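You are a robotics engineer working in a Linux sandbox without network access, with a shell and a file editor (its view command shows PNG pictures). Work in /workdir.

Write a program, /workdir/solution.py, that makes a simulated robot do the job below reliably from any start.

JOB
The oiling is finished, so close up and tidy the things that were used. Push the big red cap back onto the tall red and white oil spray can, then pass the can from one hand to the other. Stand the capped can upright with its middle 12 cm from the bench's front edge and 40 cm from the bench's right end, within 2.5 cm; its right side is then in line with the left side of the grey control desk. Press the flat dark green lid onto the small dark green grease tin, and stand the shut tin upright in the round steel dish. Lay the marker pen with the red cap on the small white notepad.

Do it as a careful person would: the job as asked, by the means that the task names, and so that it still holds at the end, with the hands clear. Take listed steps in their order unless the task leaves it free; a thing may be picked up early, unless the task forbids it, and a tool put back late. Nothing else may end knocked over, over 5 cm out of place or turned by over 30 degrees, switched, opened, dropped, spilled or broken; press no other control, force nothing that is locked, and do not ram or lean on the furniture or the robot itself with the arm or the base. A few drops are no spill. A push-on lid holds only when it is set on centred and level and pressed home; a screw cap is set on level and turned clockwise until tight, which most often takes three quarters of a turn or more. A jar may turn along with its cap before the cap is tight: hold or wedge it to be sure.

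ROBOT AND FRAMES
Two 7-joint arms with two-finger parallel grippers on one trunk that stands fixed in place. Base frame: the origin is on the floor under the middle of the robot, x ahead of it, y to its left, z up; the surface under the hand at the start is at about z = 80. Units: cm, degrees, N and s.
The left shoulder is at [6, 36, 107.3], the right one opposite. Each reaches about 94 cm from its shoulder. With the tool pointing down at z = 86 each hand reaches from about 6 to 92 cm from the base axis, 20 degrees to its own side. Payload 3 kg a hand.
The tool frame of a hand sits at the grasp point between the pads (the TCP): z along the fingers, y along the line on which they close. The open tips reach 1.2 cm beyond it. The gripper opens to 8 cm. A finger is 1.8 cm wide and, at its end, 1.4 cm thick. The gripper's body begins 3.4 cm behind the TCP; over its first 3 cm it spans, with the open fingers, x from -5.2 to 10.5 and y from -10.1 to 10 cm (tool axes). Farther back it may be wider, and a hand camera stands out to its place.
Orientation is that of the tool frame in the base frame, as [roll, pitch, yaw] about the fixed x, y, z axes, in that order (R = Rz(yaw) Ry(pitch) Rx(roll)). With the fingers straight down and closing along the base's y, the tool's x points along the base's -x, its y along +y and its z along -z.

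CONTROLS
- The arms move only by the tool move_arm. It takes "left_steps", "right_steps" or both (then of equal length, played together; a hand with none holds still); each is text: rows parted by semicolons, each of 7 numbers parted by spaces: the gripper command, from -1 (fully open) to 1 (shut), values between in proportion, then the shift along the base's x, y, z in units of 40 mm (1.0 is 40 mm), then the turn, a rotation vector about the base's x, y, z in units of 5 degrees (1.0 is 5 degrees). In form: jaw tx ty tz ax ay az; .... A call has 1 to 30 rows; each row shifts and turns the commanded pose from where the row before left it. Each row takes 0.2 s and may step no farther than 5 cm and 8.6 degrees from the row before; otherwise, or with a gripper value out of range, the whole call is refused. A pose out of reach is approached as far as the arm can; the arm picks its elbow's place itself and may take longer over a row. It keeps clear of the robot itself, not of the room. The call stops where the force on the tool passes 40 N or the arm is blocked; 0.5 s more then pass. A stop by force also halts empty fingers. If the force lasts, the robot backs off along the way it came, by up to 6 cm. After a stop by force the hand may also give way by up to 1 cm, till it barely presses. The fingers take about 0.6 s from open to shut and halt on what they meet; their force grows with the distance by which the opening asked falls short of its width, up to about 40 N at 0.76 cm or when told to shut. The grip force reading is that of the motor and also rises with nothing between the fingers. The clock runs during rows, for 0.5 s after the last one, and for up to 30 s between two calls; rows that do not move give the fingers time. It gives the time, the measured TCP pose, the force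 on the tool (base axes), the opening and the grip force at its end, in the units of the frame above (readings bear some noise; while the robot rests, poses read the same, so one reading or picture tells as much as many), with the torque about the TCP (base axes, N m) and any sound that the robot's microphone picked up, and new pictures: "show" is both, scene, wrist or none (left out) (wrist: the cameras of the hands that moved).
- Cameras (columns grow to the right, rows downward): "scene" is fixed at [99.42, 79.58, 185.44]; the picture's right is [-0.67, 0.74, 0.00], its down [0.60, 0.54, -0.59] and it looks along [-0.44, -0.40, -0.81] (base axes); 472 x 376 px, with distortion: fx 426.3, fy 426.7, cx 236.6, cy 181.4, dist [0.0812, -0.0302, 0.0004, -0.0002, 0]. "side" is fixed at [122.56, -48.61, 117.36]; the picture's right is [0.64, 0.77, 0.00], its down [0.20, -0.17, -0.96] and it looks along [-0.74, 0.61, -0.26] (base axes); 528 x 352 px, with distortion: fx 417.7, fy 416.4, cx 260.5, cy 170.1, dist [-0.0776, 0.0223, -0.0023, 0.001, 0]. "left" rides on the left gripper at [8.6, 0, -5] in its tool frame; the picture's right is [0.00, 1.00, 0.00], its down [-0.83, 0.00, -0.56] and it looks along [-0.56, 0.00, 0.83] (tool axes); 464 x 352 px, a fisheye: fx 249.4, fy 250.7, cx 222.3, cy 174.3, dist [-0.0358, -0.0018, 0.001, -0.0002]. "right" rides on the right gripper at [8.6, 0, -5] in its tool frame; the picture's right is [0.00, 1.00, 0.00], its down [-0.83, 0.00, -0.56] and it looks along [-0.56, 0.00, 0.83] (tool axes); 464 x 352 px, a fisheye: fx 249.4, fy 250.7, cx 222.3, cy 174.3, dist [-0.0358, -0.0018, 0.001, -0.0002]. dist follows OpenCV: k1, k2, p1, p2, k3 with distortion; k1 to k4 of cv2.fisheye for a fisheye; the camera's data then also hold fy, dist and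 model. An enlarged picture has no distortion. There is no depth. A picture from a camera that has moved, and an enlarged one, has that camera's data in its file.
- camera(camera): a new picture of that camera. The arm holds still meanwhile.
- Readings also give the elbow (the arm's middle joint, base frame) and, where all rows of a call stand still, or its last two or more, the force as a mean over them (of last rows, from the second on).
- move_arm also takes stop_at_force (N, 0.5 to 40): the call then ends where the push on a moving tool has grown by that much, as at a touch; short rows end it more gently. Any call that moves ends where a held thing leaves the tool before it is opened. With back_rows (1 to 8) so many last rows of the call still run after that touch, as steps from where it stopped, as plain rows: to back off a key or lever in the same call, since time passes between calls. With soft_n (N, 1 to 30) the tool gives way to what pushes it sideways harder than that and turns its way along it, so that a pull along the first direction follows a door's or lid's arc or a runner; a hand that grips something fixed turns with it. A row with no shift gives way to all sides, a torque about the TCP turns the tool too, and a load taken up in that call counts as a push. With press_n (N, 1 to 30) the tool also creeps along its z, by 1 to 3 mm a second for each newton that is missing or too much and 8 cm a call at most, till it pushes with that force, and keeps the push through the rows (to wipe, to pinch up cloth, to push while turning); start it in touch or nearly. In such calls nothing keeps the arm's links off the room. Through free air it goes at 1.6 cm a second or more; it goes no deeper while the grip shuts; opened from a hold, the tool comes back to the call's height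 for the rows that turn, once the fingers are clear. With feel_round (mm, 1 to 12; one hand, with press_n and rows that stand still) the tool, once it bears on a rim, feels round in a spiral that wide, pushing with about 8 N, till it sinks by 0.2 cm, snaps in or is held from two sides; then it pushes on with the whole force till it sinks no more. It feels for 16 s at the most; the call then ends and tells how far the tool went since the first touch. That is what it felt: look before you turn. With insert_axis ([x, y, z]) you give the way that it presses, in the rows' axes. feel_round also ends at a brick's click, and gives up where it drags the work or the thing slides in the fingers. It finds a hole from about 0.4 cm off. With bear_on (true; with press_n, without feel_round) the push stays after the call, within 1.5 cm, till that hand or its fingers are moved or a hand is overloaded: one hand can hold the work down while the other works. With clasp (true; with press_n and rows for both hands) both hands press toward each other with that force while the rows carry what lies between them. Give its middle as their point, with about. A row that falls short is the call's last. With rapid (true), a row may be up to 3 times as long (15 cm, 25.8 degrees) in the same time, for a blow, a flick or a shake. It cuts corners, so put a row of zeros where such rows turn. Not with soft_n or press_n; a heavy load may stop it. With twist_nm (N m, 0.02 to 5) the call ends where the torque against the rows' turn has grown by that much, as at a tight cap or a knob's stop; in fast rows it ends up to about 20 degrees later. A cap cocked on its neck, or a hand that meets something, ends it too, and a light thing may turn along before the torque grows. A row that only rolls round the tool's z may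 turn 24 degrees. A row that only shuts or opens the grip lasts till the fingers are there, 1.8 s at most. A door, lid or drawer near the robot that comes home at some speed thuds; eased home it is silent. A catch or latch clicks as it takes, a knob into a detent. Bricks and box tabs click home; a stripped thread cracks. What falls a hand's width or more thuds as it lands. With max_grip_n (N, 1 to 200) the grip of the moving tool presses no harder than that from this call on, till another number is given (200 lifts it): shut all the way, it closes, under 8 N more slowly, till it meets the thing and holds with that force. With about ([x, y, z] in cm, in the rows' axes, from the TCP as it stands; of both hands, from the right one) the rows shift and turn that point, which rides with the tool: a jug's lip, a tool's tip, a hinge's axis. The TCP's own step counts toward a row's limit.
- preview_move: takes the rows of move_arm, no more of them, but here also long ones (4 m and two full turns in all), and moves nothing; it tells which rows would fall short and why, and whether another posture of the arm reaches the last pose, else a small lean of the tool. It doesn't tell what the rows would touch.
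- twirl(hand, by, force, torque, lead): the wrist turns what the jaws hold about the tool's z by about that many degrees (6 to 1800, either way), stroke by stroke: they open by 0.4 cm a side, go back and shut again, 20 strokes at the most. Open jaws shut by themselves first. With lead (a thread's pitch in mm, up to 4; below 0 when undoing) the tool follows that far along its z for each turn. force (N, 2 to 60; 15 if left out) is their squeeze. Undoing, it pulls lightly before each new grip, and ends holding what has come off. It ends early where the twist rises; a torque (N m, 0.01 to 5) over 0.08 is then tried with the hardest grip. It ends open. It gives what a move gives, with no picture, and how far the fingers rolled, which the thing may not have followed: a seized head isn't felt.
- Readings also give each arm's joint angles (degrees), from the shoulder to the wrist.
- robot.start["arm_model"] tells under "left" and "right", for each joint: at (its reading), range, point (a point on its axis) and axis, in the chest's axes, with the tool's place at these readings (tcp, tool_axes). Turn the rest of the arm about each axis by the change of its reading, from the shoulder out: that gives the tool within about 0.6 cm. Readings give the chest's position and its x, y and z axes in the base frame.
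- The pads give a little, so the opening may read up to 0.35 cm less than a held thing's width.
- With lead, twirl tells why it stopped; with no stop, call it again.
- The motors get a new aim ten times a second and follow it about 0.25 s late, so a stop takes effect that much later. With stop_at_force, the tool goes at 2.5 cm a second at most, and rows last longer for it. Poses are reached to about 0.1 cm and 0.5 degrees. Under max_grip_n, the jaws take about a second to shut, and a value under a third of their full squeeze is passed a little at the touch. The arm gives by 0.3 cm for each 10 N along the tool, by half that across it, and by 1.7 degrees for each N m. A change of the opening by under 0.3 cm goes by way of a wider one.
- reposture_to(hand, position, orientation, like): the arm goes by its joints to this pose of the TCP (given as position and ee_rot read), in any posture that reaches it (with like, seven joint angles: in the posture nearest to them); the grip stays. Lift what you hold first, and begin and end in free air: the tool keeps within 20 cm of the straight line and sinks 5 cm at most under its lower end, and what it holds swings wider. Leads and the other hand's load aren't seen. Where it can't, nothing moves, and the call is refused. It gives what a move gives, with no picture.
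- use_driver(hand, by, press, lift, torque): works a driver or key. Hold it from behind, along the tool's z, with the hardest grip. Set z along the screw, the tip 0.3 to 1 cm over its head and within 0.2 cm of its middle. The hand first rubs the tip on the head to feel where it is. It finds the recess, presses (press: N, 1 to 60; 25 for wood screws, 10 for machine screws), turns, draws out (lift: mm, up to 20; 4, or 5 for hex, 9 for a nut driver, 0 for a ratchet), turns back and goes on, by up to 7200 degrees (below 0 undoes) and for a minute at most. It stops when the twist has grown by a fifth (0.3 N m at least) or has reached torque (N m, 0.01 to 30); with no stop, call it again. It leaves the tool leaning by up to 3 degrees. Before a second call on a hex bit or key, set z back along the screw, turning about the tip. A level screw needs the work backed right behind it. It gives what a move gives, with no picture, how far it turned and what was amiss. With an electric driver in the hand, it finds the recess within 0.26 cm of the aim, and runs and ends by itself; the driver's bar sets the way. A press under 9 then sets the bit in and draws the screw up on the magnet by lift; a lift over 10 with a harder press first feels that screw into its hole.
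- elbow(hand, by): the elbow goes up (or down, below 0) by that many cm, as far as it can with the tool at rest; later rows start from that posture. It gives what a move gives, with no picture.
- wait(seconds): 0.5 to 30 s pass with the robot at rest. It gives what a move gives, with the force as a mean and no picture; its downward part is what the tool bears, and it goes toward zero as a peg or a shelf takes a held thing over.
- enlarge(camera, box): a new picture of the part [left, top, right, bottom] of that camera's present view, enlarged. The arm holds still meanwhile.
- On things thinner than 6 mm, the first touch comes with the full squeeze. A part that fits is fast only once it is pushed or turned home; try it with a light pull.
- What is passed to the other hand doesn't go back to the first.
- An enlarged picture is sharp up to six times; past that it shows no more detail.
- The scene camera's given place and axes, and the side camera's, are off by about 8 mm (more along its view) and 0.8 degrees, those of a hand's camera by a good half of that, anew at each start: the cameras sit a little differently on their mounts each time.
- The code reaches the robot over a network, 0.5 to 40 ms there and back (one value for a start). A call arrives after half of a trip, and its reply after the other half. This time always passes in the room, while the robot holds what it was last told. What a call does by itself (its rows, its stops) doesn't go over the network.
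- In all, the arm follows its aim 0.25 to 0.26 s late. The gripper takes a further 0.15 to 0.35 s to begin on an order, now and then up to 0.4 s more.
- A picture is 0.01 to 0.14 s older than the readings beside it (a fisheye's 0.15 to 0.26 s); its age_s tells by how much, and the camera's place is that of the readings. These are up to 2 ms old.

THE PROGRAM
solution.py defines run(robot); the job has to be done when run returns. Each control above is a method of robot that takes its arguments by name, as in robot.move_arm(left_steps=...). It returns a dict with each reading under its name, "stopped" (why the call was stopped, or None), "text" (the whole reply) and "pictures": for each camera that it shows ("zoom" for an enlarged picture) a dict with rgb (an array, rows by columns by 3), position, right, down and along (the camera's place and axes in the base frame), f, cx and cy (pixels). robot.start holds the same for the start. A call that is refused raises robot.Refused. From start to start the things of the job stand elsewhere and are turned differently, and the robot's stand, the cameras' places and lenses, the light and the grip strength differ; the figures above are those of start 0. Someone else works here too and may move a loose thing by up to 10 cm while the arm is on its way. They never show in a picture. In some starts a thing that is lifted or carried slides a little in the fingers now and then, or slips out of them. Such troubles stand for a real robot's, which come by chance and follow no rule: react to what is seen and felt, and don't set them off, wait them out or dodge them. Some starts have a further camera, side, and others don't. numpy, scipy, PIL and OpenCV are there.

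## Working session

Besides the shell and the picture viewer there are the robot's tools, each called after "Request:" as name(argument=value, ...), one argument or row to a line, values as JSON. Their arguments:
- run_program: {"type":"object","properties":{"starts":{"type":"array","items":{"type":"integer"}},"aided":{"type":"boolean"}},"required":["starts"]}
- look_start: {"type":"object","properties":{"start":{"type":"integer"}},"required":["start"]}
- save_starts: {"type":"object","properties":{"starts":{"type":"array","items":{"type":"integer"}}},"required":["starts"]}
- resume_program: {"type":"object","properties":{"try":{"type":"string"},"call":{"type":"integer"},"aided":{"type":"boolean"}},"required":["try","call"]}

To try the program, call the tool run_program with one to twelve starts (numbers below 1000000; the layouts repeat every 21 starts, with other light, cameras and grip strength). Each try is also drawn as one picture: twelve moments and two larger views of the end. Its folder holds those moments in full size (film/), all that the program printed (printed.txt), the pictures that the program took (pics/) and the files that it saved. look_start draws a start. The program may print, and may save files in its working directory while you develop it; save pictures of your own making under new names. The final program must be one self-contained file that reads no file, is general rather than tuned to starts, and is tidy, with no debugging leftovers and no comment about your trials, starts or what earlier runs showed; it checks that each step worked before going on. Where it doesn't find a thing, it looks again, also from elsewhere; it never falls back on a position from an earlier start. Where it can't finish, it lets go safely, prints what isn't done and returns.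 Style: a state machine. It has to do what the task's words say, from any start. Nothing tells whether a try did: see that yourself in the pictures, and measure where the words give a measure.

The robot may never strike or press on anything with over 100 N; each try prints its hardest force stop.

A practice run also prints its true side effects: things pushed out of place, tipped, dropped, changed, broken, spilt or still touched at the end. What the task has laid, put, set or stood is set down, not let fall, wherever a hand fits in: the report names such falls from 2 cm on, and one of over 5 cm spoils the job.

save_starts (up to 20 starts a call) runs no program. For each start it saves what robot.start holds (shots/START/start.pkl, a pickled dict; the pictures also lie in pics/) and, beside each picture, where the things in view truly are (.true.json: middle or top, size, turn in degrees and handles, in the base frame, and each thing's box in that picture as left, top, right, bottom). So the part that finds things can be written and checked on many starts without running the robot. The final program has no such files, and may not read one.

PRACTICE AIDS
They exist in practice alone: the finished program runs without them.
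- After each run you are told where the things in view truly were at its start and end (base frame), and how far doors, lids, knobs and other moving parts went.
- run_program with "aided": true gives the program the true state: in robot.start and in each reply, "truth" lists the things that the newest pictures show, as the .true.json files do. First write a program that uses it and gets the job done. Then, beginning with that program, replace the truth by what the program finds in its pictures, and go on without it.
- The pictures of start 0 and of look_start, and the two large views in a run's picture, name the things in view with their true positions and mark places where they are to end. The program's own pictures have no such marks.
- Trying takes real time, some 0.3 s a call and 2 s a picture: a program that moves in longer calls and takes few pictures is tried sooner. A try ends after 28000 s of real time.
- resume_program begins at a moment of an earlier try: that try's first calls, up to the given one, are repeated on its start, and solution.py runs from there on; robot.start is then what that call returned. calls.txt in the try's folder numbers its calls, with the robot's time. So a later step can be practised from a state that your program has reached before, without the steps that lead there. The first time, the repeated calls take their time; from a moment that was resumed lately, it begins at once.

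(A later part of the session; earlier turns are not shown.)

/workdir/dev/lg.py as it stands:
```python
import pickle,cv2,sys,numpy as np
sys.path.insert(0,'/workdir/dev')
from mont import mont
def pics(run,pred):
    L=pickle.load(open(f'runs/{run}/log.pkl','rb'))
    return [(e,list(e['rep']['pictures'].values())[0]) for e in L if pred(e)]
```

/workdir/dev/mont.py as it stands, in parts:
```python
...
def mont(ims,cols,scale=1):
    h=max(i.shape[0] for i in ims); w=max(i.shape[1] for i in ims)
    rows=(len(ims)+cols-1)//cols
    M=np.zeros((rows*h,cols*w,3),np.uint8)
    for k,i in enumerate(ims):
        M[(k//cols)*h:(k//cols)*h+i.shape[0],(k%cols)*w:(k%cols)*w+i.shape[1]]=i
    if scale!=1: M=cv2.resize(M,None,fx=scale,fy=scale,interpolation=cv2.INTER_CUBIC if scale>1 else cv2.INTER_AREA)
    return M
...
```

```bash
cd /workdir; cat solution.py; cat dev/ba.py | head -120
```

```text
import math, pickle, time
import numpy as np
from scipy.spatial.transform import Rotation as Rot

def rot_of(rpy): return Rot.from_euler('xyz', rpy, degrees=True).as_matrix()
def Rz(a): return Rot.from_euler('z', a, degrees=True).as_matrix()
def Ry(a): return Rot.from_euler('y', a, degrees=True).as_matrix()
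def Rx(a): return Rot.from_euler('x', a, degrees=True).as_matrix()
DOWN = np.diag([-1.0, 1.0, -1.0])

class Bot:
    def __init__(s, robot):
        s.r = robot; s.last = robot.start; s.jaw = {'left': -1, 'right': -1}; s.log = []
        s.truth = {}; s.cmd={h:s.pose(h) for h in ('left','right')}; s.v=True
        s.note(robot.start)
    def note(s, rep):
        if 'left_position' in rep: s.last = rep
        for t in rep.get('truth', []) or []:
            s.truth[t['name']] = t
        return rep
    def pose(s, h): return np.array(s.last[h + '_position'], float), rot_of(s.last[h + '_ee_rot'])
    def rows(s, h, p, R, jaw=None, step=4.0, turn=7.0):
        p0, R0 = s.cmd[h]
        if R is None: R = R0
        if jaw is None: jaw = s.jaw[h]
        d = np.array(p, float) - p0; rv = Rot.from_matrix(R @ R0.T).as_rotvec(degrees=True)
        n = max(1, math.ceil(np.linalg.norm(d) / step), math.ceil(np.linalg.norm(rv) / turn))
        return [[jaw, *(d / n / 4), *(rv / n / 5)]] * n
    def play(s, h, rows, **kw):
        for i in range(0, len(rows), 30):
            txt = '; '.join(' '.join('%.5f' % v for v in r) for r in rows[i:i + 30])
            rep = s.note(s.r.move_arm(**{h + '_steps': txt}, **kw))
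            s.jaw[h] = rows[i:i+30][-1][0]
            p,R=s.cmd[h]
            for r in rows[i:i+30]:
                p=p+4*np.array(r[1:4]); R=Rot.from_rotvec(5*np.array(r[4:7]),degrees=True).as_matrix()@R
            s.cmd[h]=(p,R)
            if rep['stopped'] or 'press_n' in kw: s.cmd[h]=s.pose(h)
            ex={k:v for k,v in rep.items() if k not in s.r.start and 'mean' not in k and 'joints allow' not in k and k!='stops so far'}
            if 'heard' in ex: print('HEARD',ex['heard'])
            if rep['stopped']:
                (s.v and print('STOP', rep['stopped'][:90])); break
        return rep
    def go(s, h, p, R=None, jaw=None, step=4.0, turn=7.0, **kw):
        rep = s.play(h, s.rows(h, p, R, jaw, step, turn), **kw)
        q, Q = s.pose(h)
        if s.v: print('go', h, np.round(p, 2), 'err', np.round(q - p, 2), 'rot', None if R is None else np.round(Rot.from_matrix(Q @ R.T).as_rotvec(degrees=True), 2), 'F', rep[h + '_wrist_force'], 'w', rep[h + '_gripper_width'], 't', rep['t'], rep[h+'_joint angles'])
        return rep
    def grip(s, h, jaw, **kw):
        rep = s.play(h, [[jaw, 0, 0, 0, 0, 0, 0]], **kw)
        print('grip', h, jaw, rep[h + '_gripper_width'], rep[h + '_gripper_force'], rep[h + '_wrist_force'], rep['t'])
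        return rep
    def shot(s, cam, box=None, tag=''):
        rep = s.r.camera(camera=cam) if box is None else s.r.enlarge(camera=cam, box=[int(b) for b in box])
        s.note(rep)
        s.log.append(dict(tag=tag, cam=cam, box=box, rep=rep, last={k: v for k, v in s.last.items() if k != 'pictures'}))
        return rep
    def save(s, name='log.pkl'):
        pickle.dump(s.log, open(name, 'wb'))

    def fine(s,h,p,R,tol=0.06,n=5):
        for i in range(n):
            q,Q=s.pose(h); e=np.array(p)-q; rv=Rot.from_matrix(R@Q.T).as_rotvec(degrees=True)
            if np.linalg.norm(e)<tol and np.linalg.norm(rv)<0.4: break
            s.play(h,[[s.jaw[h],*(e*0.7/4),*(rv*0.7/5)]])
        q,Q=s.pose(h); s.v and print('fine',i,np.round(q-p,2),np.round(Rot.from_matrix(Q@R.T).as_rotvec(degrees=True),1))
    def T(s,n):
        t=s.truth[n]; return t['centre'],t['tilt']

def px(pic, P):
    d=np.array(P)-pic['position']; c=np.array([d@pic['right'],d@pic['down'],d@pic['along']])
    r=np.hypot(c[0],c[1]); th=np.arctan2(r,c[2]); k=pic['dist']
    td=th*(1+k[0]*th**2+k[1]*th**4+k[2]*th**6+k[3]*th**8)
    return np.array([pic['f']*td*c[0]/r+pic['cx'],pic['fy']*td*c[1]/r+pic['cy']])
def run(robot):
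    b = Bot(robot); b.v=False
    h='right'
    def zoom(c,rad,tag):
        pic=b.shot(h,tag='raw '+tag)['pictures'][h]; u=px(pic,c); rad=250*rad/np.linalg.norm(c-pic['position'])
        b.shot(h,[max(0,u[0]-rad),max(0,u[1]-rad),min(463,u[0]+rad),min(351,u[1]+rad)],tag=tag)
    rng=np.random.default_rng(int(abs(robot.start['right_position'][0]*100)))
    off=rng.choice([0.0,0.06,0.1]); ang=rng.choice([0,90,180,270])
    print('CASE',off,ang)
    lid = np.array(b.truth['grease tin lid']['centre'])
    tin = np.array(b.truth['grease tin']['centre'])
    b.go('left',[45,40,120],DOWN)
    b.go(h,[52,-34,105],Rz(60)@Ry(30)@DOWN)
    b.go(h,[52,-34,90],Rz(60)@Ry(30)@DOWN)
    for j in (-1,0,0.9):
        b.play(h,[[j,0,0,0,0,0,0]]*6); b.shot(h,[90,200,355,351],tag='fing')
    b.go(h,[55,-30,105],DOWN,jaw=-1)
    for yaw,z in ((0,100),(-50,90),(50,90),(0,90)):
        b.go(h, [lid[0], lid[1], z], Rz(yaw)@DOWN); b.note(robot.wait(seconds=0.5)); zoom(lid,3.5,'lid')
    b.go(h, [lid[0], lid[1], 84], DOWN); zoom(lid,3.5,'lid')
    lid = np.array(b.truth['grease tin lid']['centre'])
    b.go(h, [lid[0], lid[1], 81.7], DOWN,step=1); b.fine(h,[lid[0], lid[1], 81.4], DOWN)
    zoom(lid,3.5,'lid');b.shot(h,[90,200,355,351],tag='fing')
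    b.play(h,[[1,0,0,0,0,0,0]]); b.shot(h,[130,170,330,350],tag='held')
    b.go(h, [lid[0], lid[1], 92], DOWN)
    b.go(h, [tin[0], tin[1], 92], DOWN)
    zoom(tin,4.5,'tin'); p,_=b.pose(h)
    tin = np.array(b.truth['grease tin']['centre'])
    inh=np.array(b.truth['grease tin lid']['centre'])-p
    tgt=np.array([tin[0]-inh[0]+off*math.cos(math.radians(ang)),tin[1]-inh[1]+off*math.sin(math.radians(ang)),85.75-inh[2]])
    b.go(h,tgt+[0,0,1],DOWN); b.shot(h,[120,130,330,340],tag='over')
    b.go(h,tgt,DOWN); b.fine(h,tgt,DOWN,tol=0.04,n=8); b.shot(h,[120,130,330,340],tag='over'); print(np.round(b.pose(h)[0]-tgt,2),b.T('grease tin lid'),b.T('grease tin'))
    b.go(h,tgt-[0,0,1.5],DOWN,step=0.1,stop_at_force=3); print('touch',np.round(b.pose(h)[0]-tgt,2),b.last['right_wrist_force'])
    b.shot(h,[120,130,330,340],tag='over')
    for f in (6,12,22):
        r=b.play(h,[[1,0,0,0,0,0,0]]*8,press_n=f)
        print('pressed',f,np.round(b.pose(h)[0]-tgt,2),r['right_mean force'],r['right_wrist_torque'])
    b.shot(h,[120,130,330,340],tag='over'); print(b.T('grease tin lid'),b.T('grease tin'))
    b.save()
import sys; sys.path.insert(0,'/workdir/dev')
from lg import *
from scipy.spatial.transform import Rotation as Rot
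from scipy.optimize import least_squares
import itertools,time
class View:
    def __init__(s,p,o=None,A=None):
        s.rgb=p['rgb']; s.o=np.array(p['position'],float) if o is None else o
        A=np.column_stack([p['right'],p['down'],p['along']]) if A is None else A
        u,_,vt=np.linalg.svd(A); s.A=u@vt
        s.f=np.array([p['f'],p.get('fy',p['f'])]); s.c=np.array([p['cx'],p['cy']]); s.k=p.get('dist') if p.get('model')=='fisheye' else None
    def px(s,P):
        c=(np.asarray(P)-s.o)@s.A
        if s.k is None: return c[...,:2]/np.maximum(c[...,2:],1e-3)*s.f+s.c
        r=np.hypot(c[...,0],c[...,1])+1e-9; th=np.arctan2(r,c[...,2]); k=s.k; t2=th*th
        return c[...,:2]*(th*(1+t2*(k[0]+t2*(k[1]+t2*(k[2]+t2*k[3]))))/r)[...,None]*s.f+s.c
def warp(v,c,half,res,z=80):
    n=int(2*half/res); g=(np.arange(n)+0.5)*res-half
    X,Y=np.meshgrid(c[0]+g,c[1]+g,indexing='ij'); P=np.dstack([X,Y,np.full_like(X,z)])
    u=v.px(P).astype(np.float32); h,w=v.rgb.shape[:2]
    ok=(u[...,0]>2)&(u[...,0]<w-3)&(u[...,1]>2)&(u[...,1]<h-3)
    if v.k is not None: ok&=u[...,1]<235
    return cv2.remap(v.rgb,u[...,0],u[...,1],cv2.INTER_CUBIC),ok,P
def matches(V,c,res=0.1):
    F=[]
    sift=cv2.SIFT_create(contrastThreshold=0.02)
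    for v in V:
        im,ok,P=warp(v,c,35,res); g=cv2.cvtColor(im,cv2.COLOR_RGB2GRAY)
        kp,de=sift.detectAndCompute(g,cv2.erode(ok.astype(np.uint8),np.ones((9,9))))
        pt=np.array([k.pt for k in kp])-0.25
        W=np.column_stack([P[0,0,0]+pt[:,1]*res,P[0,0,1]+pt[:,0]*res,np.full(len(pt),80)])
        d=W-v.o; d/=np.linalg.norm(d,axis=1,keepdims=True)
        F.append((W,d@v.A,de,np.array([k.size for k in kp])))
    M=[]
    for i,j in itertools.combinations(range(len(V)),2):
        m=cv2.BFMatcher().knnMatch(F[i][2],F[j][2],k=2)
        for a,b in m:
            if a.distance<0.8*b.distance and np.linalg.norm(F[i][0][a.queryIdx]-F[j][0][a.trainIdx])<4 and F[i][3][a.queryIdx]<14:
                M.append((i,j,*F[i][1][a.queryIdx],*F[j][1][a.trainIdx]))
    return np.array(M)
def solve(V,M):
    O=np.array([v.o for v in V]); A=np.array([v.A for v in V]); i=M[:,0].astype(int); j=M[:,1].astype(int)
    def res(x,full=False):
        R=Rot.from_rotvec(x[3:],degrees=True).as_matrix(); o=O+A@x[:3]; B=A@R
        d1=np.einsum('nij,nj->ni',B[i],M[:,2:5]); d2=np.einsum('nij,nj->ni',B[j],M[:,5:8])
        n=np.cross(d1,d2); n/=np.linalg.norm(n,axis=1,keepdims=True)
        return np.einsum('ni,ni->n',o[j]-o[i],n)
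    x=np.zeros(6)
    for sc in (0.3,0.1,0.04):
        r=least_squares(lambda x:np.r_[res(x),x*0.02],x,loss='cauchy',f_scale=sc); x=r.x
    e=res(x); cov=np.linalg.inv(r.jac.T@r.jac)*(1.48*np.median(abs(e)))**2
    return x,e,np.sqrt(np.diag(cov))
if __name__=='__main__':
  np.set_printoptions(precision=3,suppress=True,linewidth=200)
  for run in ('006_start1','006_start8','006_start11','006_start12'):
    for h,c in (('right',(72,-15)),('left',(72,25))):
      for tag in ('calz','cal'):
        E=pics(run,lambda e:e['tag']==tag and e['cam']==h)
        V=[View(p) for e,p in E]; M=matches(V,c)
        x,e,sd=solve(V,M)
        print(run,h,tag,len(M),x,'sd',sd,'med %.3f'%np.median(abs(e)))
        if tag=='calz':
            A0=np.array([[0,-0.8270,-0.5622],[1,0,0],[0,-0.5622,0.8270]]); V2=[]
            for en,p in E:
                R=Rot.from_euler('xyz',en['last'][h+'_ee_rot'],degrees=True).as_matrix()
                V2.append(View(p,np.array(en['last'][h+'_position'])+R@[8.6,0,-5.03],R@A0))
            x,e,sd=solve(V2,M); print('      tcp-based       ',x,'med %.3f'%np.median(abs(e)))
```

```bash
cd /workdir; python3 - <<'E'
import sys; sys.path.insert(0,'dev')
from lg import *
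import cv2
ims=[]
for run in ('006_start1','006_start12'):
    for e,p in pics(run,lambda e:e['tag']=='calz'):
        im=p['rgb'][...,::-1].copy(); cv2.putText(im,e['cam']+str(np.round(e['last'][e['cam']+'_position']))+str(np.round(e['last'][e['cam']+'_ee_rot'])),(5,15),0,0.45,(0,255,255),1); ims.append(im)
print(len(ims))
cv2.imwrite('dev/a.png',mont(ims[:12],4,0.9))
E
cat dev/mont.py; ls shots/0/pics; cat shots/0/pics/000_left.true.json | head -c 2500
```

```text
28
import pickle,sys,numpy as np,cv2
def mont(ims,cols,scale=1):
    h=max(i.shape[0] for i in ims); w=max(i.shape[1] for i in ims)
    rows=(len(ims)+cols-1)//cols
    M=np.zeros((rows*h,cols*w,3),np.uint8)
    for k,i in enumerate(ims):
        M[(k//cols)*h:(k//cols)*h+i.shape[0],(k%cols)*w:(k%cols)*w+i.shape[1]]=i
    if scale!=1: M=cv2.resize(M,None,fx=scale,fy=scale,interpolation=cv2.INTER_CUBIC if scale>1 else cv2.INTER_AREA)
    return M
if __name__=='__main__':
    ims=[]
    for s in sys.argv[2:]:
        st=pickle.load(open(f'shots/{s}/start.pkl','rb'))
        for c in ['scene','side','left','right']:
            if c in st['pictures']:
                im=st['pictures'][c]['rgb'][...,::-1].copy()
                cv2.putText(im,f'{s} {c}',(5,15),0,0.5,(0,255,255),1)
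                ims.append(im)
    cv2.imwrite(sys.argv[1],mont(ims,4))
000_left.json
000_left.png
000_left.true.json
000_right.json
000_right.png
000_right.true.json
000_scene.json
000_scene.png
000_scene.true.json
000_side.json
000_side.png
000_side.true.json
{"time_s": 0.0, "things": [{"name": "penetrating oil can", "centre": [66.2, 23.0, 88.1], "size": [6.6, 6.6, 16.2], "yaw": -90.0, "tilt": 0, "foot_top_z": [80.0, 96.1], "box": [185, 159, 228, 242]}, {"name": "front of the bench", "top": [58.2, 35.0, 80.0], "size": [112.0, 25.0], "yaw": -90.0}, {"name": "grease tin", "centre": [68.1, 5.5, 82.5], "size": [4.5, 4.5, 5.0], "yaw": 39.0, "tilt": 0, "foot_top_z": [80.0, 85.0], "box": [107, 173, 136, 208]}, {"name": "parts dish", "top": [52.3, 11.7, 81.4], "size": [9.4, 9.4], "yaw": -176.0}, {"name": "marker pen", "centre": [68.0, -21.0, 80.9], "size": [13.5, 2.0, 1.8], "yaw": -90.0, "tilt": 0, "foot_top_z": [80.0, 81.8], "box": [17, 180, 54, 189]}, {"name": "pad of test records", "centre": [55.6, -15.9, 80.4], "size": [12.7, 7.6, 0.8], "yaw": 87.0, "tilt": 0, "foot_top_z": [80.0, 80.8], "box": [7, 113, 59, 155]}, {"name": "grease tin lid", "centre": [67.0, -7.0, 80.5], "size": [4.7, 4.7, 0.9], "yaw": -90.0, "tilt": 0, "foot_top_z": [80.0, 80.9], "box": [66, 170, 84, 190]}, {"name": "end cap", "centre": [81.7, -15.6, 82.9], "size": [4.0, 4.0, 0.9], "yaw": -90.0, "tilt": 0, "foot_top_z": [82.5, 83.3], "box": [57, 225, 71, 238]}, {"name": "end cap", "centre": [81.5, -20.6, 82.9], "size": [4.0, 4.0, 0.9], "yaw": -50.0, "tilt": 0, "foot_top_z": [82.5, 83.3], "box": [45, 223, 58, 236]}, {"name": "steel parts dish", "centre": [52.3, 11.7, 82.1], "size": [15.0, 14.6, 4.2], "yaw": -176.0, "tilt": 0, "foot_top_z": [80.0, 84.2], "box": [89, 65, 183, 159]}, {"name": "end cap", "centre":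 [81.7, -25.6, 82.9], "size": [4.0, 4.0, 0.9], "yaw": -10.0, "tilt": 0, "foot_top_z": [82.5, 83.3], "box": [33, 222, 45, 235]}, {"name": "finished cylinder", "centre": [81.7, -15.6, 81.5], "size": [4.0, 4.0, 2.5], "yaw": -90.0, "tilt": 0, "foot_top_z": [80.3, 82.8], "box": [59, 218, 75, 235]}, {"name": "tray of finished cylinders", "centre": [79.2, -20.5, 80.6], "size": [16.2, 11.2, 1.2], "yaw": -90.0, "tilt": 0, "foot_top_z": [80.0, 81.2], "box": [24, 198, 82, 236]}, {"name": "finished cylinder", "centre": [81.5, -20.6, 81.5], "size": [4.0, 4.0, 2.5], "yaw": -50.0, "tilt": 0, "foot_top_z": [80.3, 82.8], "box": [46, 216, 61, 233]}, {"name": "lid", "centre": [65.0, 35.0, 82.3], "size": [6.6, 6.6, 4.6], "yaw": -90.0, "tilt": 0, "foot_top_z": [80.0, 84.5], "box": [254, 154, 293, 196]}, {"name": "finished cylinder", "centre": [81.7, -25.6, 81.5], "size": [4.0, 4.0, 2.5], "yaw": -10.0, "tilt": 0, "foot_top_z": [80.3, 82.8], "box": [34, 216, 49, 232]
```

View /workdir/dev/a.png

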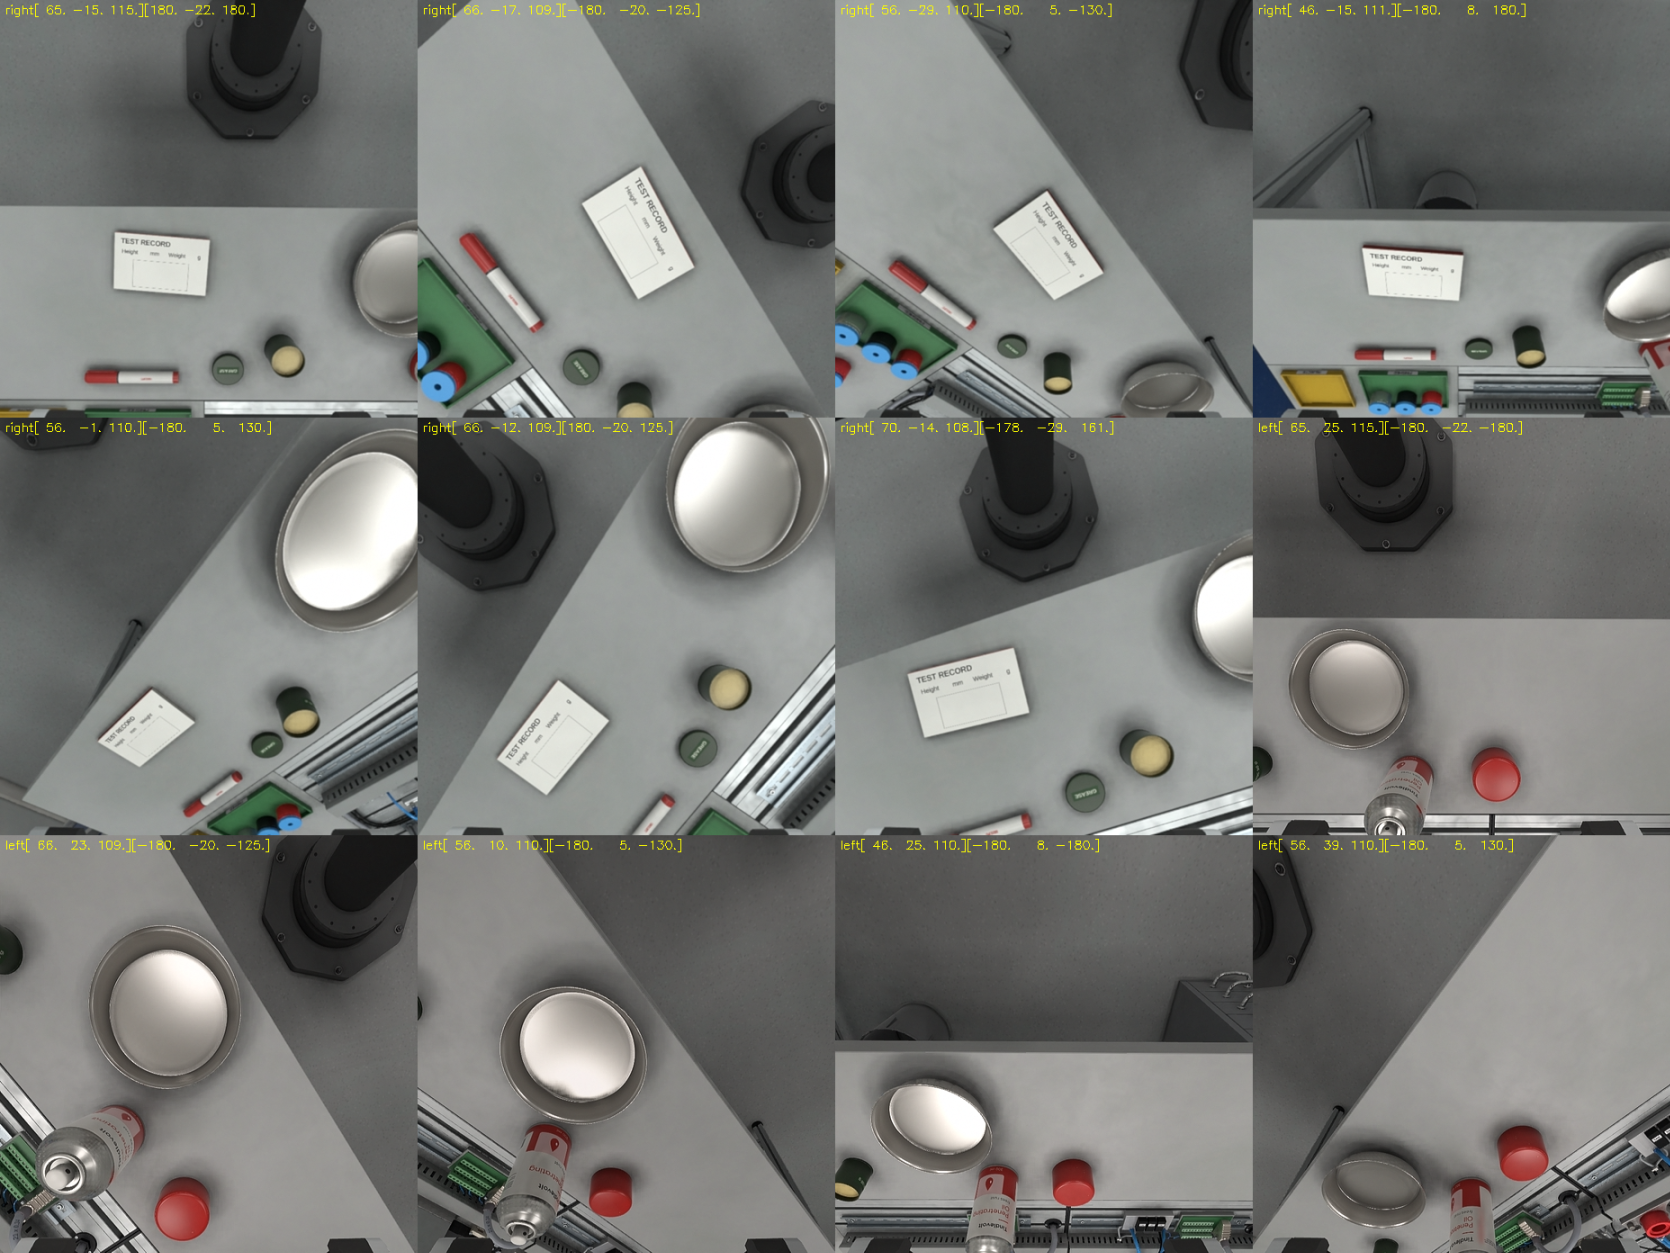

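View /workdir/start0/pics/000_scene.png

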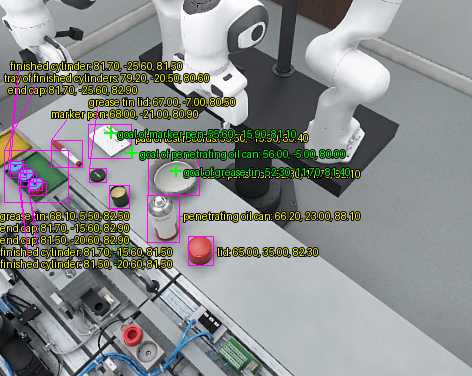

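```bash
cd /workdir; cat dev/tab.py; python3 dev/tab.py | head -24; python3 - <<'E'
import pickle,numpy as np
st=pickle.load(open('shots/0/start.pkl','rb'))
print(st.keys())
print(st['arm_model'])
for s in range(0,40):
    st=pickle.load(open(f'shots/{s}/start.pkl','rb'))
    print(s,st['left_position'],st['left_ee_rot'],st['right_position'],st['right_ee_rot'],list(st['pictures'])) if s%4==0 else None
E
```

```text
import pickle,json,glob,numpy as np
names=['penetrating oil can','lid','grease tin','grease tin lid','marker pen','pad of test records','steel parts dish','front of the bench','tray of finished cylinders']
allnames=set()
for s in range(40):
    T={}
    for f in glob.glob(f'shots/{s}/pics/*.true.json'):
        for t in json.load(open(f))['things']:
            T[t['name']]=t; allnames.add(t['name'])
    st=pickle.load(open(f'shots/{s}/start.pkl','rb'))
    print(s, list(st['pictures']), st['left_position'],st['right_position'], st['left_ee_rot'], st['chest position'], st['pictures']['scene']['position'])
    print('    ',' | '.join(f"{n[:10]} {T[n].get('centre',T[n].get('top'))} {T[n]['yaw']:.0f}" if n in T else n+' -' for n in names))
    print('    ',' | '.join(f"{T[n]['size']}" if n in T else n+' -' for n in names))
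print(allnames)
0 ['scene', 'right', 'left', 'side'] [48.37, 25.13, 113.67] [63.12, -16.55, 111.82] [180.0, 0.0, 180.0] [-0.01, 0.01, 107.31] [ 99.42  79.58 185.44]
     penetratin [66.2, 23.0, 88.1] -90 | lid [65.0, 35.0, 82.3] -90 | grease tin [68.1, 5.5, 82.5] 39 | grease tin [67.0, -7.0, 80.5] -90 | marker pen [68.0, -21.0, 80.9] -90 | pad of tes [55.6, -15.9, 80.4] 87 | steel part [52.3, 11.7, 82.1] -176 | front of t [58.2, 35.0, 80.0] -90 | tray of fi [79.2, -20.5, 80.6] -90
     [6.6, 6.6, 16.2] | [6.6, 6.6, 4.6] | [4.5, 4.5, 5.0] | [4.7, 4.7, 0.9] | [13.5, 2.0, 1.8] | [12.7, 7.6, 0.8] | [15.0, 14.6, 4.2] | [112.0, 25.0] | [16.2, 11.2, 1.2]
1 ['scene', 'right', 'left', 'side'] [52.5, 24.96, 119.99] [56.26, -23.39, 110.65] [-180.0, 0.0, 180.0] [-0.0, -0.0, 107.29] [ 88.17  89.69 185.13]
     penetratin [76.2, 18.0, 88.1] -90 | lid [75.0, 30.0, 82.3] -90 | grease tin [74.0, -4.4, 82.5] 156 | grease tin [77.0, -12.0, 80.5] -90 | marker pen [78.0, -26.0, 80.9] -90 | pad of tes [61.7, -21.4, 80.4] 86 | steel part [63.3, 11.2, 82.1] -98 | front of t [68.2, 30.0, 80.0] -90 | tray of fi [89.2, -25.5, 80.6] -90
     [6.6, 6.6, 16.2] | [6.6, 6.6, 4.6] | [4.5, 4.5, 5.0] | [4.7, 4.7, 0.9] | [13.5, 2.0, 1.8] | [12.7, 7.6, 0.8] | [15.0, 14.6, 4.2] | [112.0, 25.0] | [16.2, 11.2, 1.2]
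2 ['scene', 'right', 'left', 'side'] [58.32, 30.04, 118.14] [67.65, -13.97, 111.67] [180.0, 0.0, 180.0] [0.01, -0.01, 107.3] [109.06 110.39 160.94]
     penetratin [74.3, 24.3, 88.1] -111 | lid [70.0, 40.0, 82.3] -90 | grease tin [73.7, 5.7, 82.5] -139 | grease tin [72.0, -2.0, 80.5] -90 | marker pen [73.0, -16.0, 80.9] -90 | pad of tes [64.1, -16.6, 80.4] -111 | steel parts dish - | front of t [63.2, 40.0, 80.0] -90 | tray of fi [84.2, -15.5, 80.6] -90
     [6.6, 6.6, 16.2] | [6.6, 6.6, 4.6] | [4.5, 4.5, 5.0] | [4.7, 4.7, 0.9] | [13.5, 2.0, 1.8] | [12.7, 7.6, 0.8] | steel parts dish - | [112.0, 25.0] | [16.2, 11.2, 1.2]
3 ['scene', 'right', 'left', 'side'] [62.34, 30.16, 120.16] [47.45, -23.32, 109.8] [180.0, 0.0, -180.0] [-0.0, -0.02, 107.31] [120.76  68.97 169.25]
     penetratin [67.3, 18.7, 88.1] -61 | lid [65.0, 30.0, 82.3] -90 | grease tin [70.8, 0.7, 82.5] -21 | grease tin [67.0, -12.0, 80.5] -90 | marker pen [67.4, -22.6, 80.9] -101 | pad of tes [50.7, -24.7, 80.4] 28 | steel part [51.0, 18.0, 82.1] 102 | front of t [58.2, 30.0, 80.0] -90 | tray of fi [79.2, -25.5, 80.6] -90
     [6.6, 6.6, 16.2] | [6.6, 6.6, 4.6] | [4.5, 4.5, 5.0] | [4.7, 4.7, 0.9] | [13.5, 2.0, 1.8] | [12.7, 7.6, 0.8] | [15.0, 14.6, 4.2] | [112.0, 25.0] | [16.2, 11.2, 1.2]
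4 ['scene', 'right', 'left', 'side'] [57.78, 19.16, 110.49] [50.53, -24.7, 115.84] [-180.0, 0.0, -180.0] [0.01, 0.01, 107.3] [117.89  -7.36 180.11]
     penetratin [66.2, 18.0, 88.1] -90 | lid [65.0, 30.0, 82.3] -90 | grease tin [69.1, -5.2, 82.5] -87 | grease tin [67.0, -12.0, 80.5] -90 | marker pen [68.0, -26.0, 80.9] -90 | pad of tes [58.4, -22.6, 80.4] 161 | steel part [51.1, 3.0, 82.1] -92 | front of t [58.2, 30.0, 80.0] -90 | tray of finished cylinders -
     [6.6, 6.6, 16.2] | [6.6, 6.6, 4.6] | [4.5, 4.5, 5.0] | [4.7, 4.7, 0.9] | [13.5, 2.0, 1.8] | [12.7, 7.6, 0.8] | [15.0, 14.6, 4.2] | [112.0, 25.0] | tray of finished cylinders -
5 ['scene', 'right', 'left', 'side'] [49.31, 30.99, 118.66] [52.54, -18.25, 111.93] [-180.0, 0.0, -180.0] [0.01, -0.0, 107.3] [116.12  63.31 183.87]
     penetratin [72.3, 24.4, 88.1] 39 | lid [70.0, 35.0, 82.3] -90 | grease tin [75.8, 2.5, 82.5] -51 | grease tin [72.0, -7.0, 80.5] -90 | marker pen [68.8, -20.5, 80.9] -96 | pad of tes [56.1, -18.0, 80.4] -8 | steel part [56.2, 11.7, 82.1] -10 | front of t [63.2, 35.0, 80.0] -90 | tray of fi [84.2, -20.5, 80.6] -90
     [6.6, 6.6, 16.2] | [6.6, 6.6, 4.6] | [4.5, 4.5, 5.0] | [4.7, 4.7, 0.9] | [13.5, 2.0, 1.8] | [12.7, 7.6, 0.8] | [15.0, 14.6, 4.2] | [112.0, 25.0] | [16.2, 11.2, 1.2]
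6 ['scene', 'right', 'left', 'side'] [46.5, 27.49, 115.78] [60.86, -14.36, 118.63] [-180.0, 0.0, -180.0] [-0.0, -0.0, 107.28] [112.63  53.67 188.17]
     penetratin [68.6, 27.3, 88.1] -82 | lid [65.0, 40.0, 82.3] -90 | grease tin [64.5, 11.9, 82.5] -69 | grease tin [67.0, -2.0, 80.5] -90 | marker pen [68.0, -16.0, 80.9] -90 | pad of tes [51.5, -11.5, 80.4] -155 | steel part [52.3, 25.5, 82.1] 91 | front of t [58.2, 40.0, 80.0] -90 | tray of fi [79.2, -15.5, 80.6] -90
     [6.6, 6.6, 16.2] | [6.6, 6.6, 4.6] | [4.5, 4.5, 5.0] | [4.7, 4.7, 0.9] | [13.5, 2.0, 1.8] | [12.7, 7.6, 0.8] | [15.0, 14.6, 4.2] | [112.0, 25.0] | [16.2, 11.2, 1.2]
7 ['scene', 'right', 'left', 'side'] [60.42, 25.51, 110.18] [50.73, -15.26, 112.27] [-180.0, 0.0, -180.0] [-0.01, -0.0, 107.29] [122.03  64.57 180.81]
     penetratin [76.0, 20.3, 88.1] -167 | lid [70.0, 35.0, 82.3] -90 | grease tin [75.8, 3.9, 82.5] -118 | grease tin [72.0, -7.0, 80.5] -90 | marker pen [73.5, -20.4, 80.9] 80 | pad of tes [56.1, -20.3, 80.4] 30 | steel part [59.1, 14.4, 82.1] 123 | front of t [63.2, 35.0, 80.0] -90 | tray of finished cylinders -
     [6.6, 6.6, 16.2] | [6.6, 6.6, 4.6] | [4.5, 4.5, 5.0] | [4.7, 4.7, 0.9] | [13.5, 2.0, 1.8] | [12.7, 7.6, 0.8] | [15.0, 14.6, 4.2] | [112.0, 25.0] | tray of finished cylinders -
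dict_keys(['stopped', 'text', 't', 'left_position', 'left_ee_rot', 'left_wrist_force', 'left_wrist_torque', 'left_gripper_width', 'left_gripper_force', 'left_joint angles', 'left_elbow', 'right_position', 'right_ee_rot', 'right_wrist_force', 'right_wrist_torque', 'right_gripper_width', 'right_gripper_force', 'right_joint angles', 'right_elbow', 'chest position', 'chest axes', 'pictures', 'arm_model'])
{'left': {'at': [5.91, -21.83, 7.5, 131.54, 2.96, 70.14, 11.87], 'range': [[-164.0, 164.0], [-99.0, 99.0], [-164.0, 164.0], [6.0, 174.0], [-164.0, 164.0], [-33.0, 179.0], [-209.0, 119.0]], 'point': [[6.0, 36.0, 0.0], [6.0, 36.0, 0.0], [-5.69, 37.21, 29.33], [1.75, 35.36, 32.38], [39.75, 26.93, 27.08], [39.75, 26.93, 27.08], [48.36, 25.12, 16.38]], 'axis': [[0.0, 0.0, -1.0], [0.103, 0.9947, 0.0], [0.3698, -0.0383, -0.9283], [0.2226, 0.9737, 0.0485], [-0.9204, 0.1935, 0.3396], [0.2057, 0.9786, -0.0001], [0.0, 0.0001, 1.0]], 'slides': [False, False, False, False, False, False, False], 'tcp': [48.36, 25.12, 6.38], 'tool_axes': [[-1.0, 0.0, 0.0], [0.0, 1.0, -0.0001], [0.0, -0.0001, -1.0]]}, 'right': {'at': [13.89, 8.04, 5.24, 101.32, -0.77, 70.67, 19.33], 'range': [[-164.0, 164.0], [-99.0, 99.0], [-164.0, 164.0], [6.0, 174.0], [-164.0, 164.0], [-33.0, 179.0], [-209.0, 119.0]], 'point': [[6.0, -36.0, 0.0], [6.0, -36.0, 0.0], [10.29, -34.94, 31.29], [18.0, -32.26, 30.14], [54.81, -19.46, 25.22], [54.81, -19.46, 25.22], [63.11, -16.54, 14.52]], 'axis': [[0.0, 0.0, 1.0], [-0.2401, 0.9707, 0.0], [0.1357, 0.0336, 0.9902], [-0.3269, 0.945, 0.0128], [0.8904, 0.3125, -0.3309], [-0.3311, 0.9436, 0.0001], [0.0001, 0.0001, -1.0]], 'slides': [False, False, False, False, False, False, False], 'tcp': [63.12, -16.54, 4.52], 'tool_axes': [[-1.0, 0.0, -0.0001], [0.0, 1.0, 0.0001], [0.0001, 0.0001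, -1.0]]}}
0 [48.37, 25.13, 113.67] [180.0, 0.0, 180.0] [63.12, -16.55, 111.82] [-180.0, 0.0, -180.0] ['scene', 'right', 'left', 'side']
4 [57.78, 19.16, 110.49] [-180.0, 0.0, -180.0] [50.53, -24.7, 115.84] [180.0, 0.0, 180.0] ['scene', 'right', 'left', 'side']
8 [57.25, 35.93, 116.88] [-180.0, 0.0, 180.0] [56.57, -15.22, 113.01] [180.0, 0.0, -180.0] ['scene', 'right', 'left', 'side']
12 [41.98, 29.72, 112.54] [180.0, 0.0, -180.0] [50.32, -14.46, 112.03] [-180.0, 0.0, -180.0] ['scene', 'right', 'left', 'side']
16 [46.67, 26.2, 120.14] [180.0, 0.0, -180.0] [60.12, -16.58, 113.19] [180.0, 0.0, -180.0] ['scene', 'right', 'left', 'side']
20 [55.7, 41.12, 114.56] [-180.0, 0.0, -180.0] [61.76, -10.53, 119.64] [180.0, 0.0, -180.0] ['scene', 'right', 'left', 'side']
24 [50.35, 20.29, 113.73] [-180.0, 0.0, 180.0] [56.79, -17.09, 110.79] [180.0, 0.0, -180.0] ['scene', 'right', 'left', 'side']
28 [47.07, 24.88, 118.26] [-180.0, 0.0, 180.0] [49.53, -20.97, 111.0] [-180.0, 0.0, 180.0] ['scene', 'right', 'left', 'side']
32 [59.15, 35.95, 120.04] [180.0, 0.0, 180.0] [56.06, -25.61, 115.3] [180.0, 0.0, -180.0] ['scene', 'right', 'left', 'side']
36 [44.32, 28.49, 116.1] [180.0, 0.0, 180.0] [61.46, -15.36, 113.08] [-180.0, 0.0, -180.0] ['scene', 'right', 'left', 'side']Traceback (most recent call last):
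  File "/workdir/dev/tab.py", line 12, in <module>
    print('    ',' | '.join(f"{T[n]['size']}" if n in T else n+' -' for n in names))
    ~~~~~^^^^^^^^^^^^^^^^^^^^^^^^^^^^^^^^^^^^^^^^^^^^^^^^^^^^^^^^^^^^^^^^^^^^^^^^^^^
BrokenPipeError: [Errno 32] Broken pipe
```

```bash
cd /workdir; cat > dev/layouts.py <<'E'
import pickle,json,glob,numpy as np,cv2
N={'penetrating oil can':'can','lid':'cap','grease tin':'tin','grease tin lid':'lid','marker pen':'pen','pad of test records':'pad','steel parts dish':'dish','front of the bench':'bench'}
L={}
for s in range(40):
    for f in glob.glob(f'shots/{s}/pics/*.true.json'):
        for t in json.load(open(f))['things']:
            if t['name'] in N:
                c=t.get('centre',t.get('top')); 
                if N[t['name']]=='bench': c=[c[0]-14.2,c[1]-80,80]
                L.setdefault(s%21,{})[N[t['name']]]=(c[0],c[1],t['yaw'])
pickle.dump(L,open('dev/layouts.pkl','wb'))
ims=[]
for s in range(21):
    l=L[s]; k=4.4; im=np.full((int(50*k),int(95*k),3),255,np.uint8); F,R,_=l['bench']
    px=lambda x,y:(int((90-(y-R))*k),int((42-(x-F))*k))
    cv2.rectangle(im,px(F,R),px(F+27,R+100),(220,220,220),-1)
    for n,r,c in (('can',3.3,(0,0,150)),('cap',3.3,(0,0,255)),('tin',2.25,(0,100,0)),('lid',2.35,(0,200,0)),('dish',7.5,(100,100,100))):
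        if n in l: cv2.circle(im,px(*l[n][:2]),int(r*k),c,2)
    cv2.circle(im,px(F+12,R+40),int(3.3*k),(255,0,255),1)
    for n,a,b,c in (('pen',6.75,1,(255,0,0)),('pad',6.35,3.8,(0,0,0))):
        if n not in l: continue
        x,y,t=l[n]; t=np.radians(t); u=np.array([np.cos(t),np.sin(t)]); v=np.array([-u[1],u[0]])
        cv2.polylines(im,[np.array([px(*(np.array([x,y])+i*a*u+j*b*v)) for i,j in((1,1),(1,-1),(-1,-1),(-1,1))])],True,c,1)
    cv2.putText(im,f'{s}  F{F:.0f} R{R:.0f} '+' '.join(set(N.values())-set(l)),(5,15),0,0.55,(0,0,0),1); cv2.rectangle(im,(0,0),(im.shape[1]-1,im.shape[0]-1),(0,0,0),1); ims.append(im)
import sys; sys.path.insert(0,'dev')
from mont import mont
cv2.imwrite('dev/a.png',mont(ims,4))
E
python3 dev/layouts.py
```

```text
(no output)
```

View /workdir/dev/a.png

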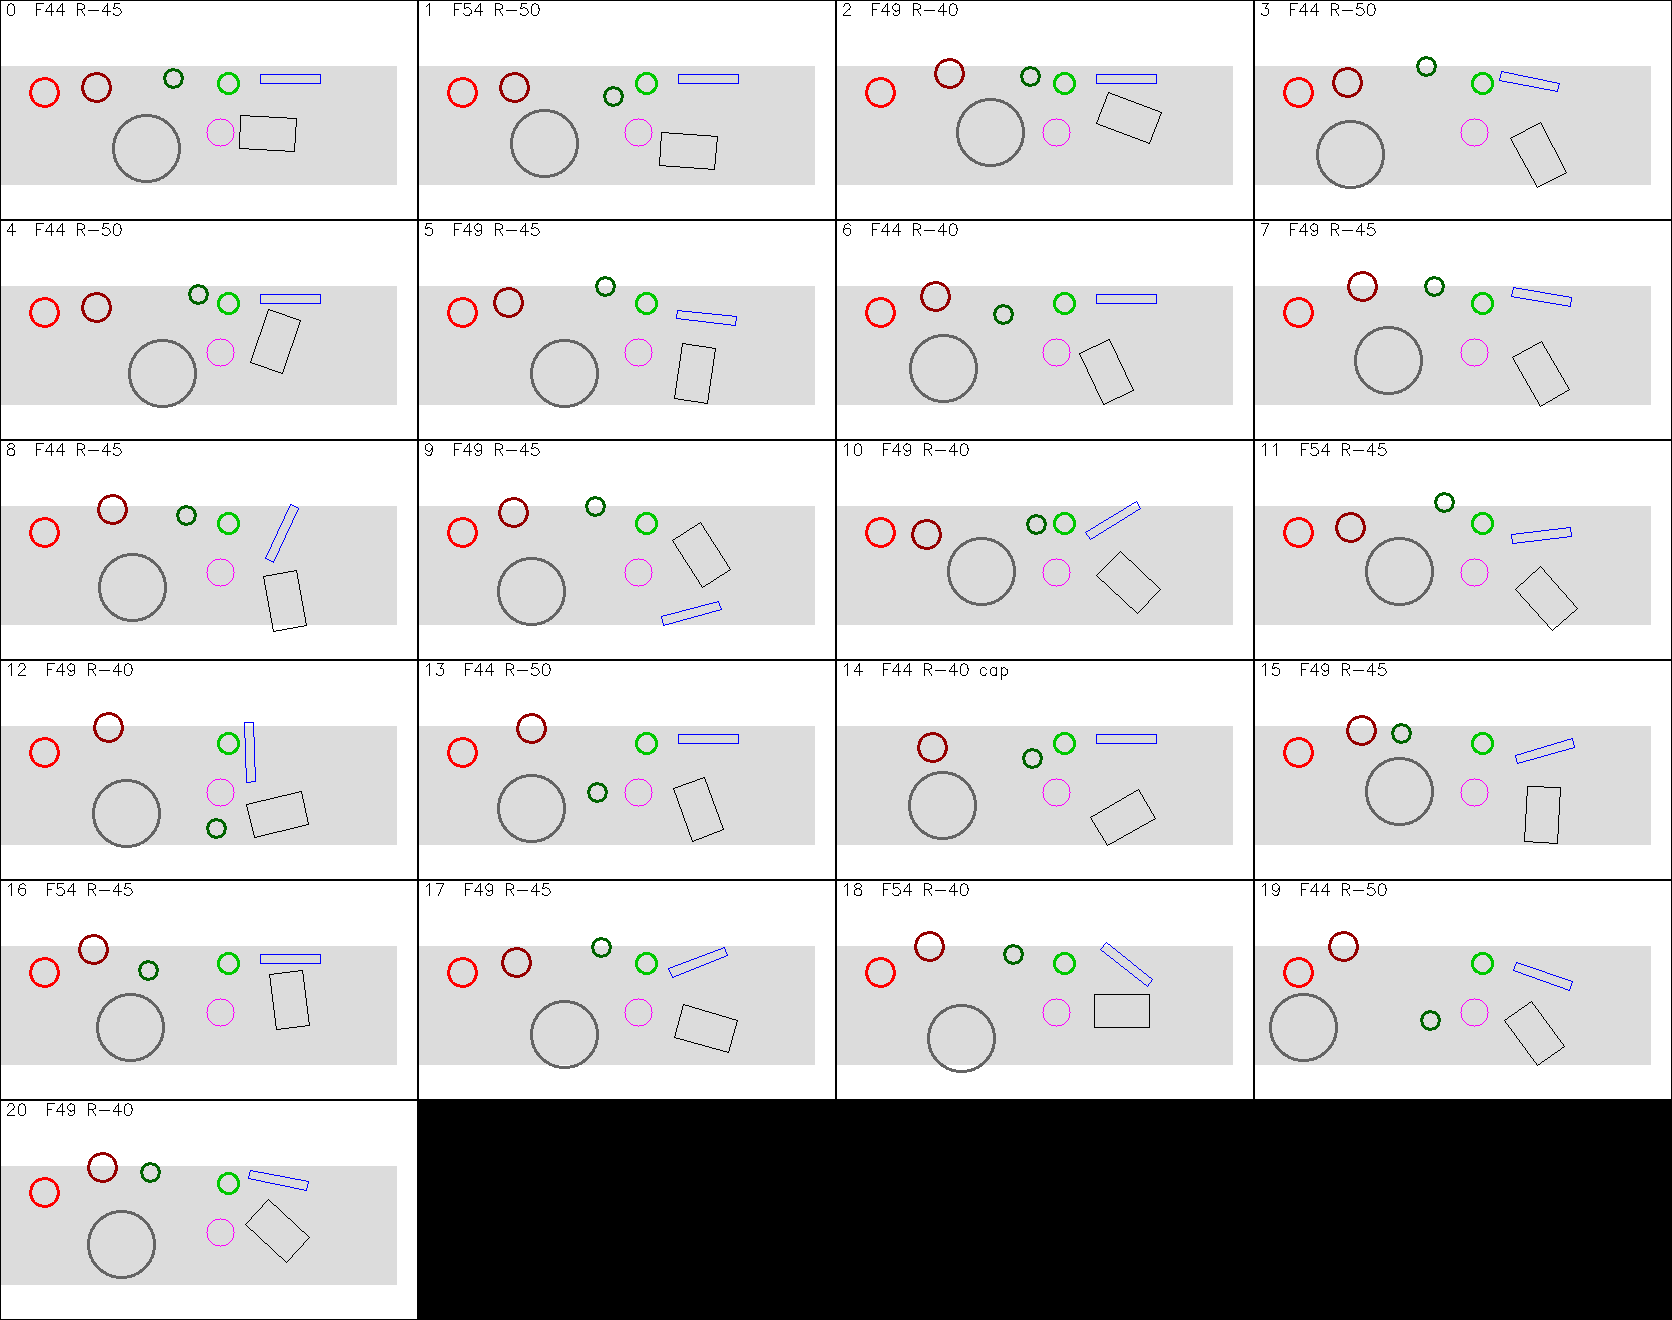

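```bash
cd /workdir; python3 - <<'E'
import sys; sys.path.insert(0,'dev')
from lg import *
import cv2
ims=[]
for run in ('007_start3','007_start8'):
    E=pics(run,lambda e:not e['tag'].startswith('raw'))
    for k in (0,2,3,7,11,12,13,15):
        e,p=E[k]
        im=p['rgb'][...,::-1].copy(); cv2.putText(im,e['tag']+' f%.0f'%p['f'],(5,15),0,0.45,(0,255,255),1); ims.append(im)
cv2.imwrite('dev/a.png',mont(ims,4,0.9))
E
```

```text
(no output)
```

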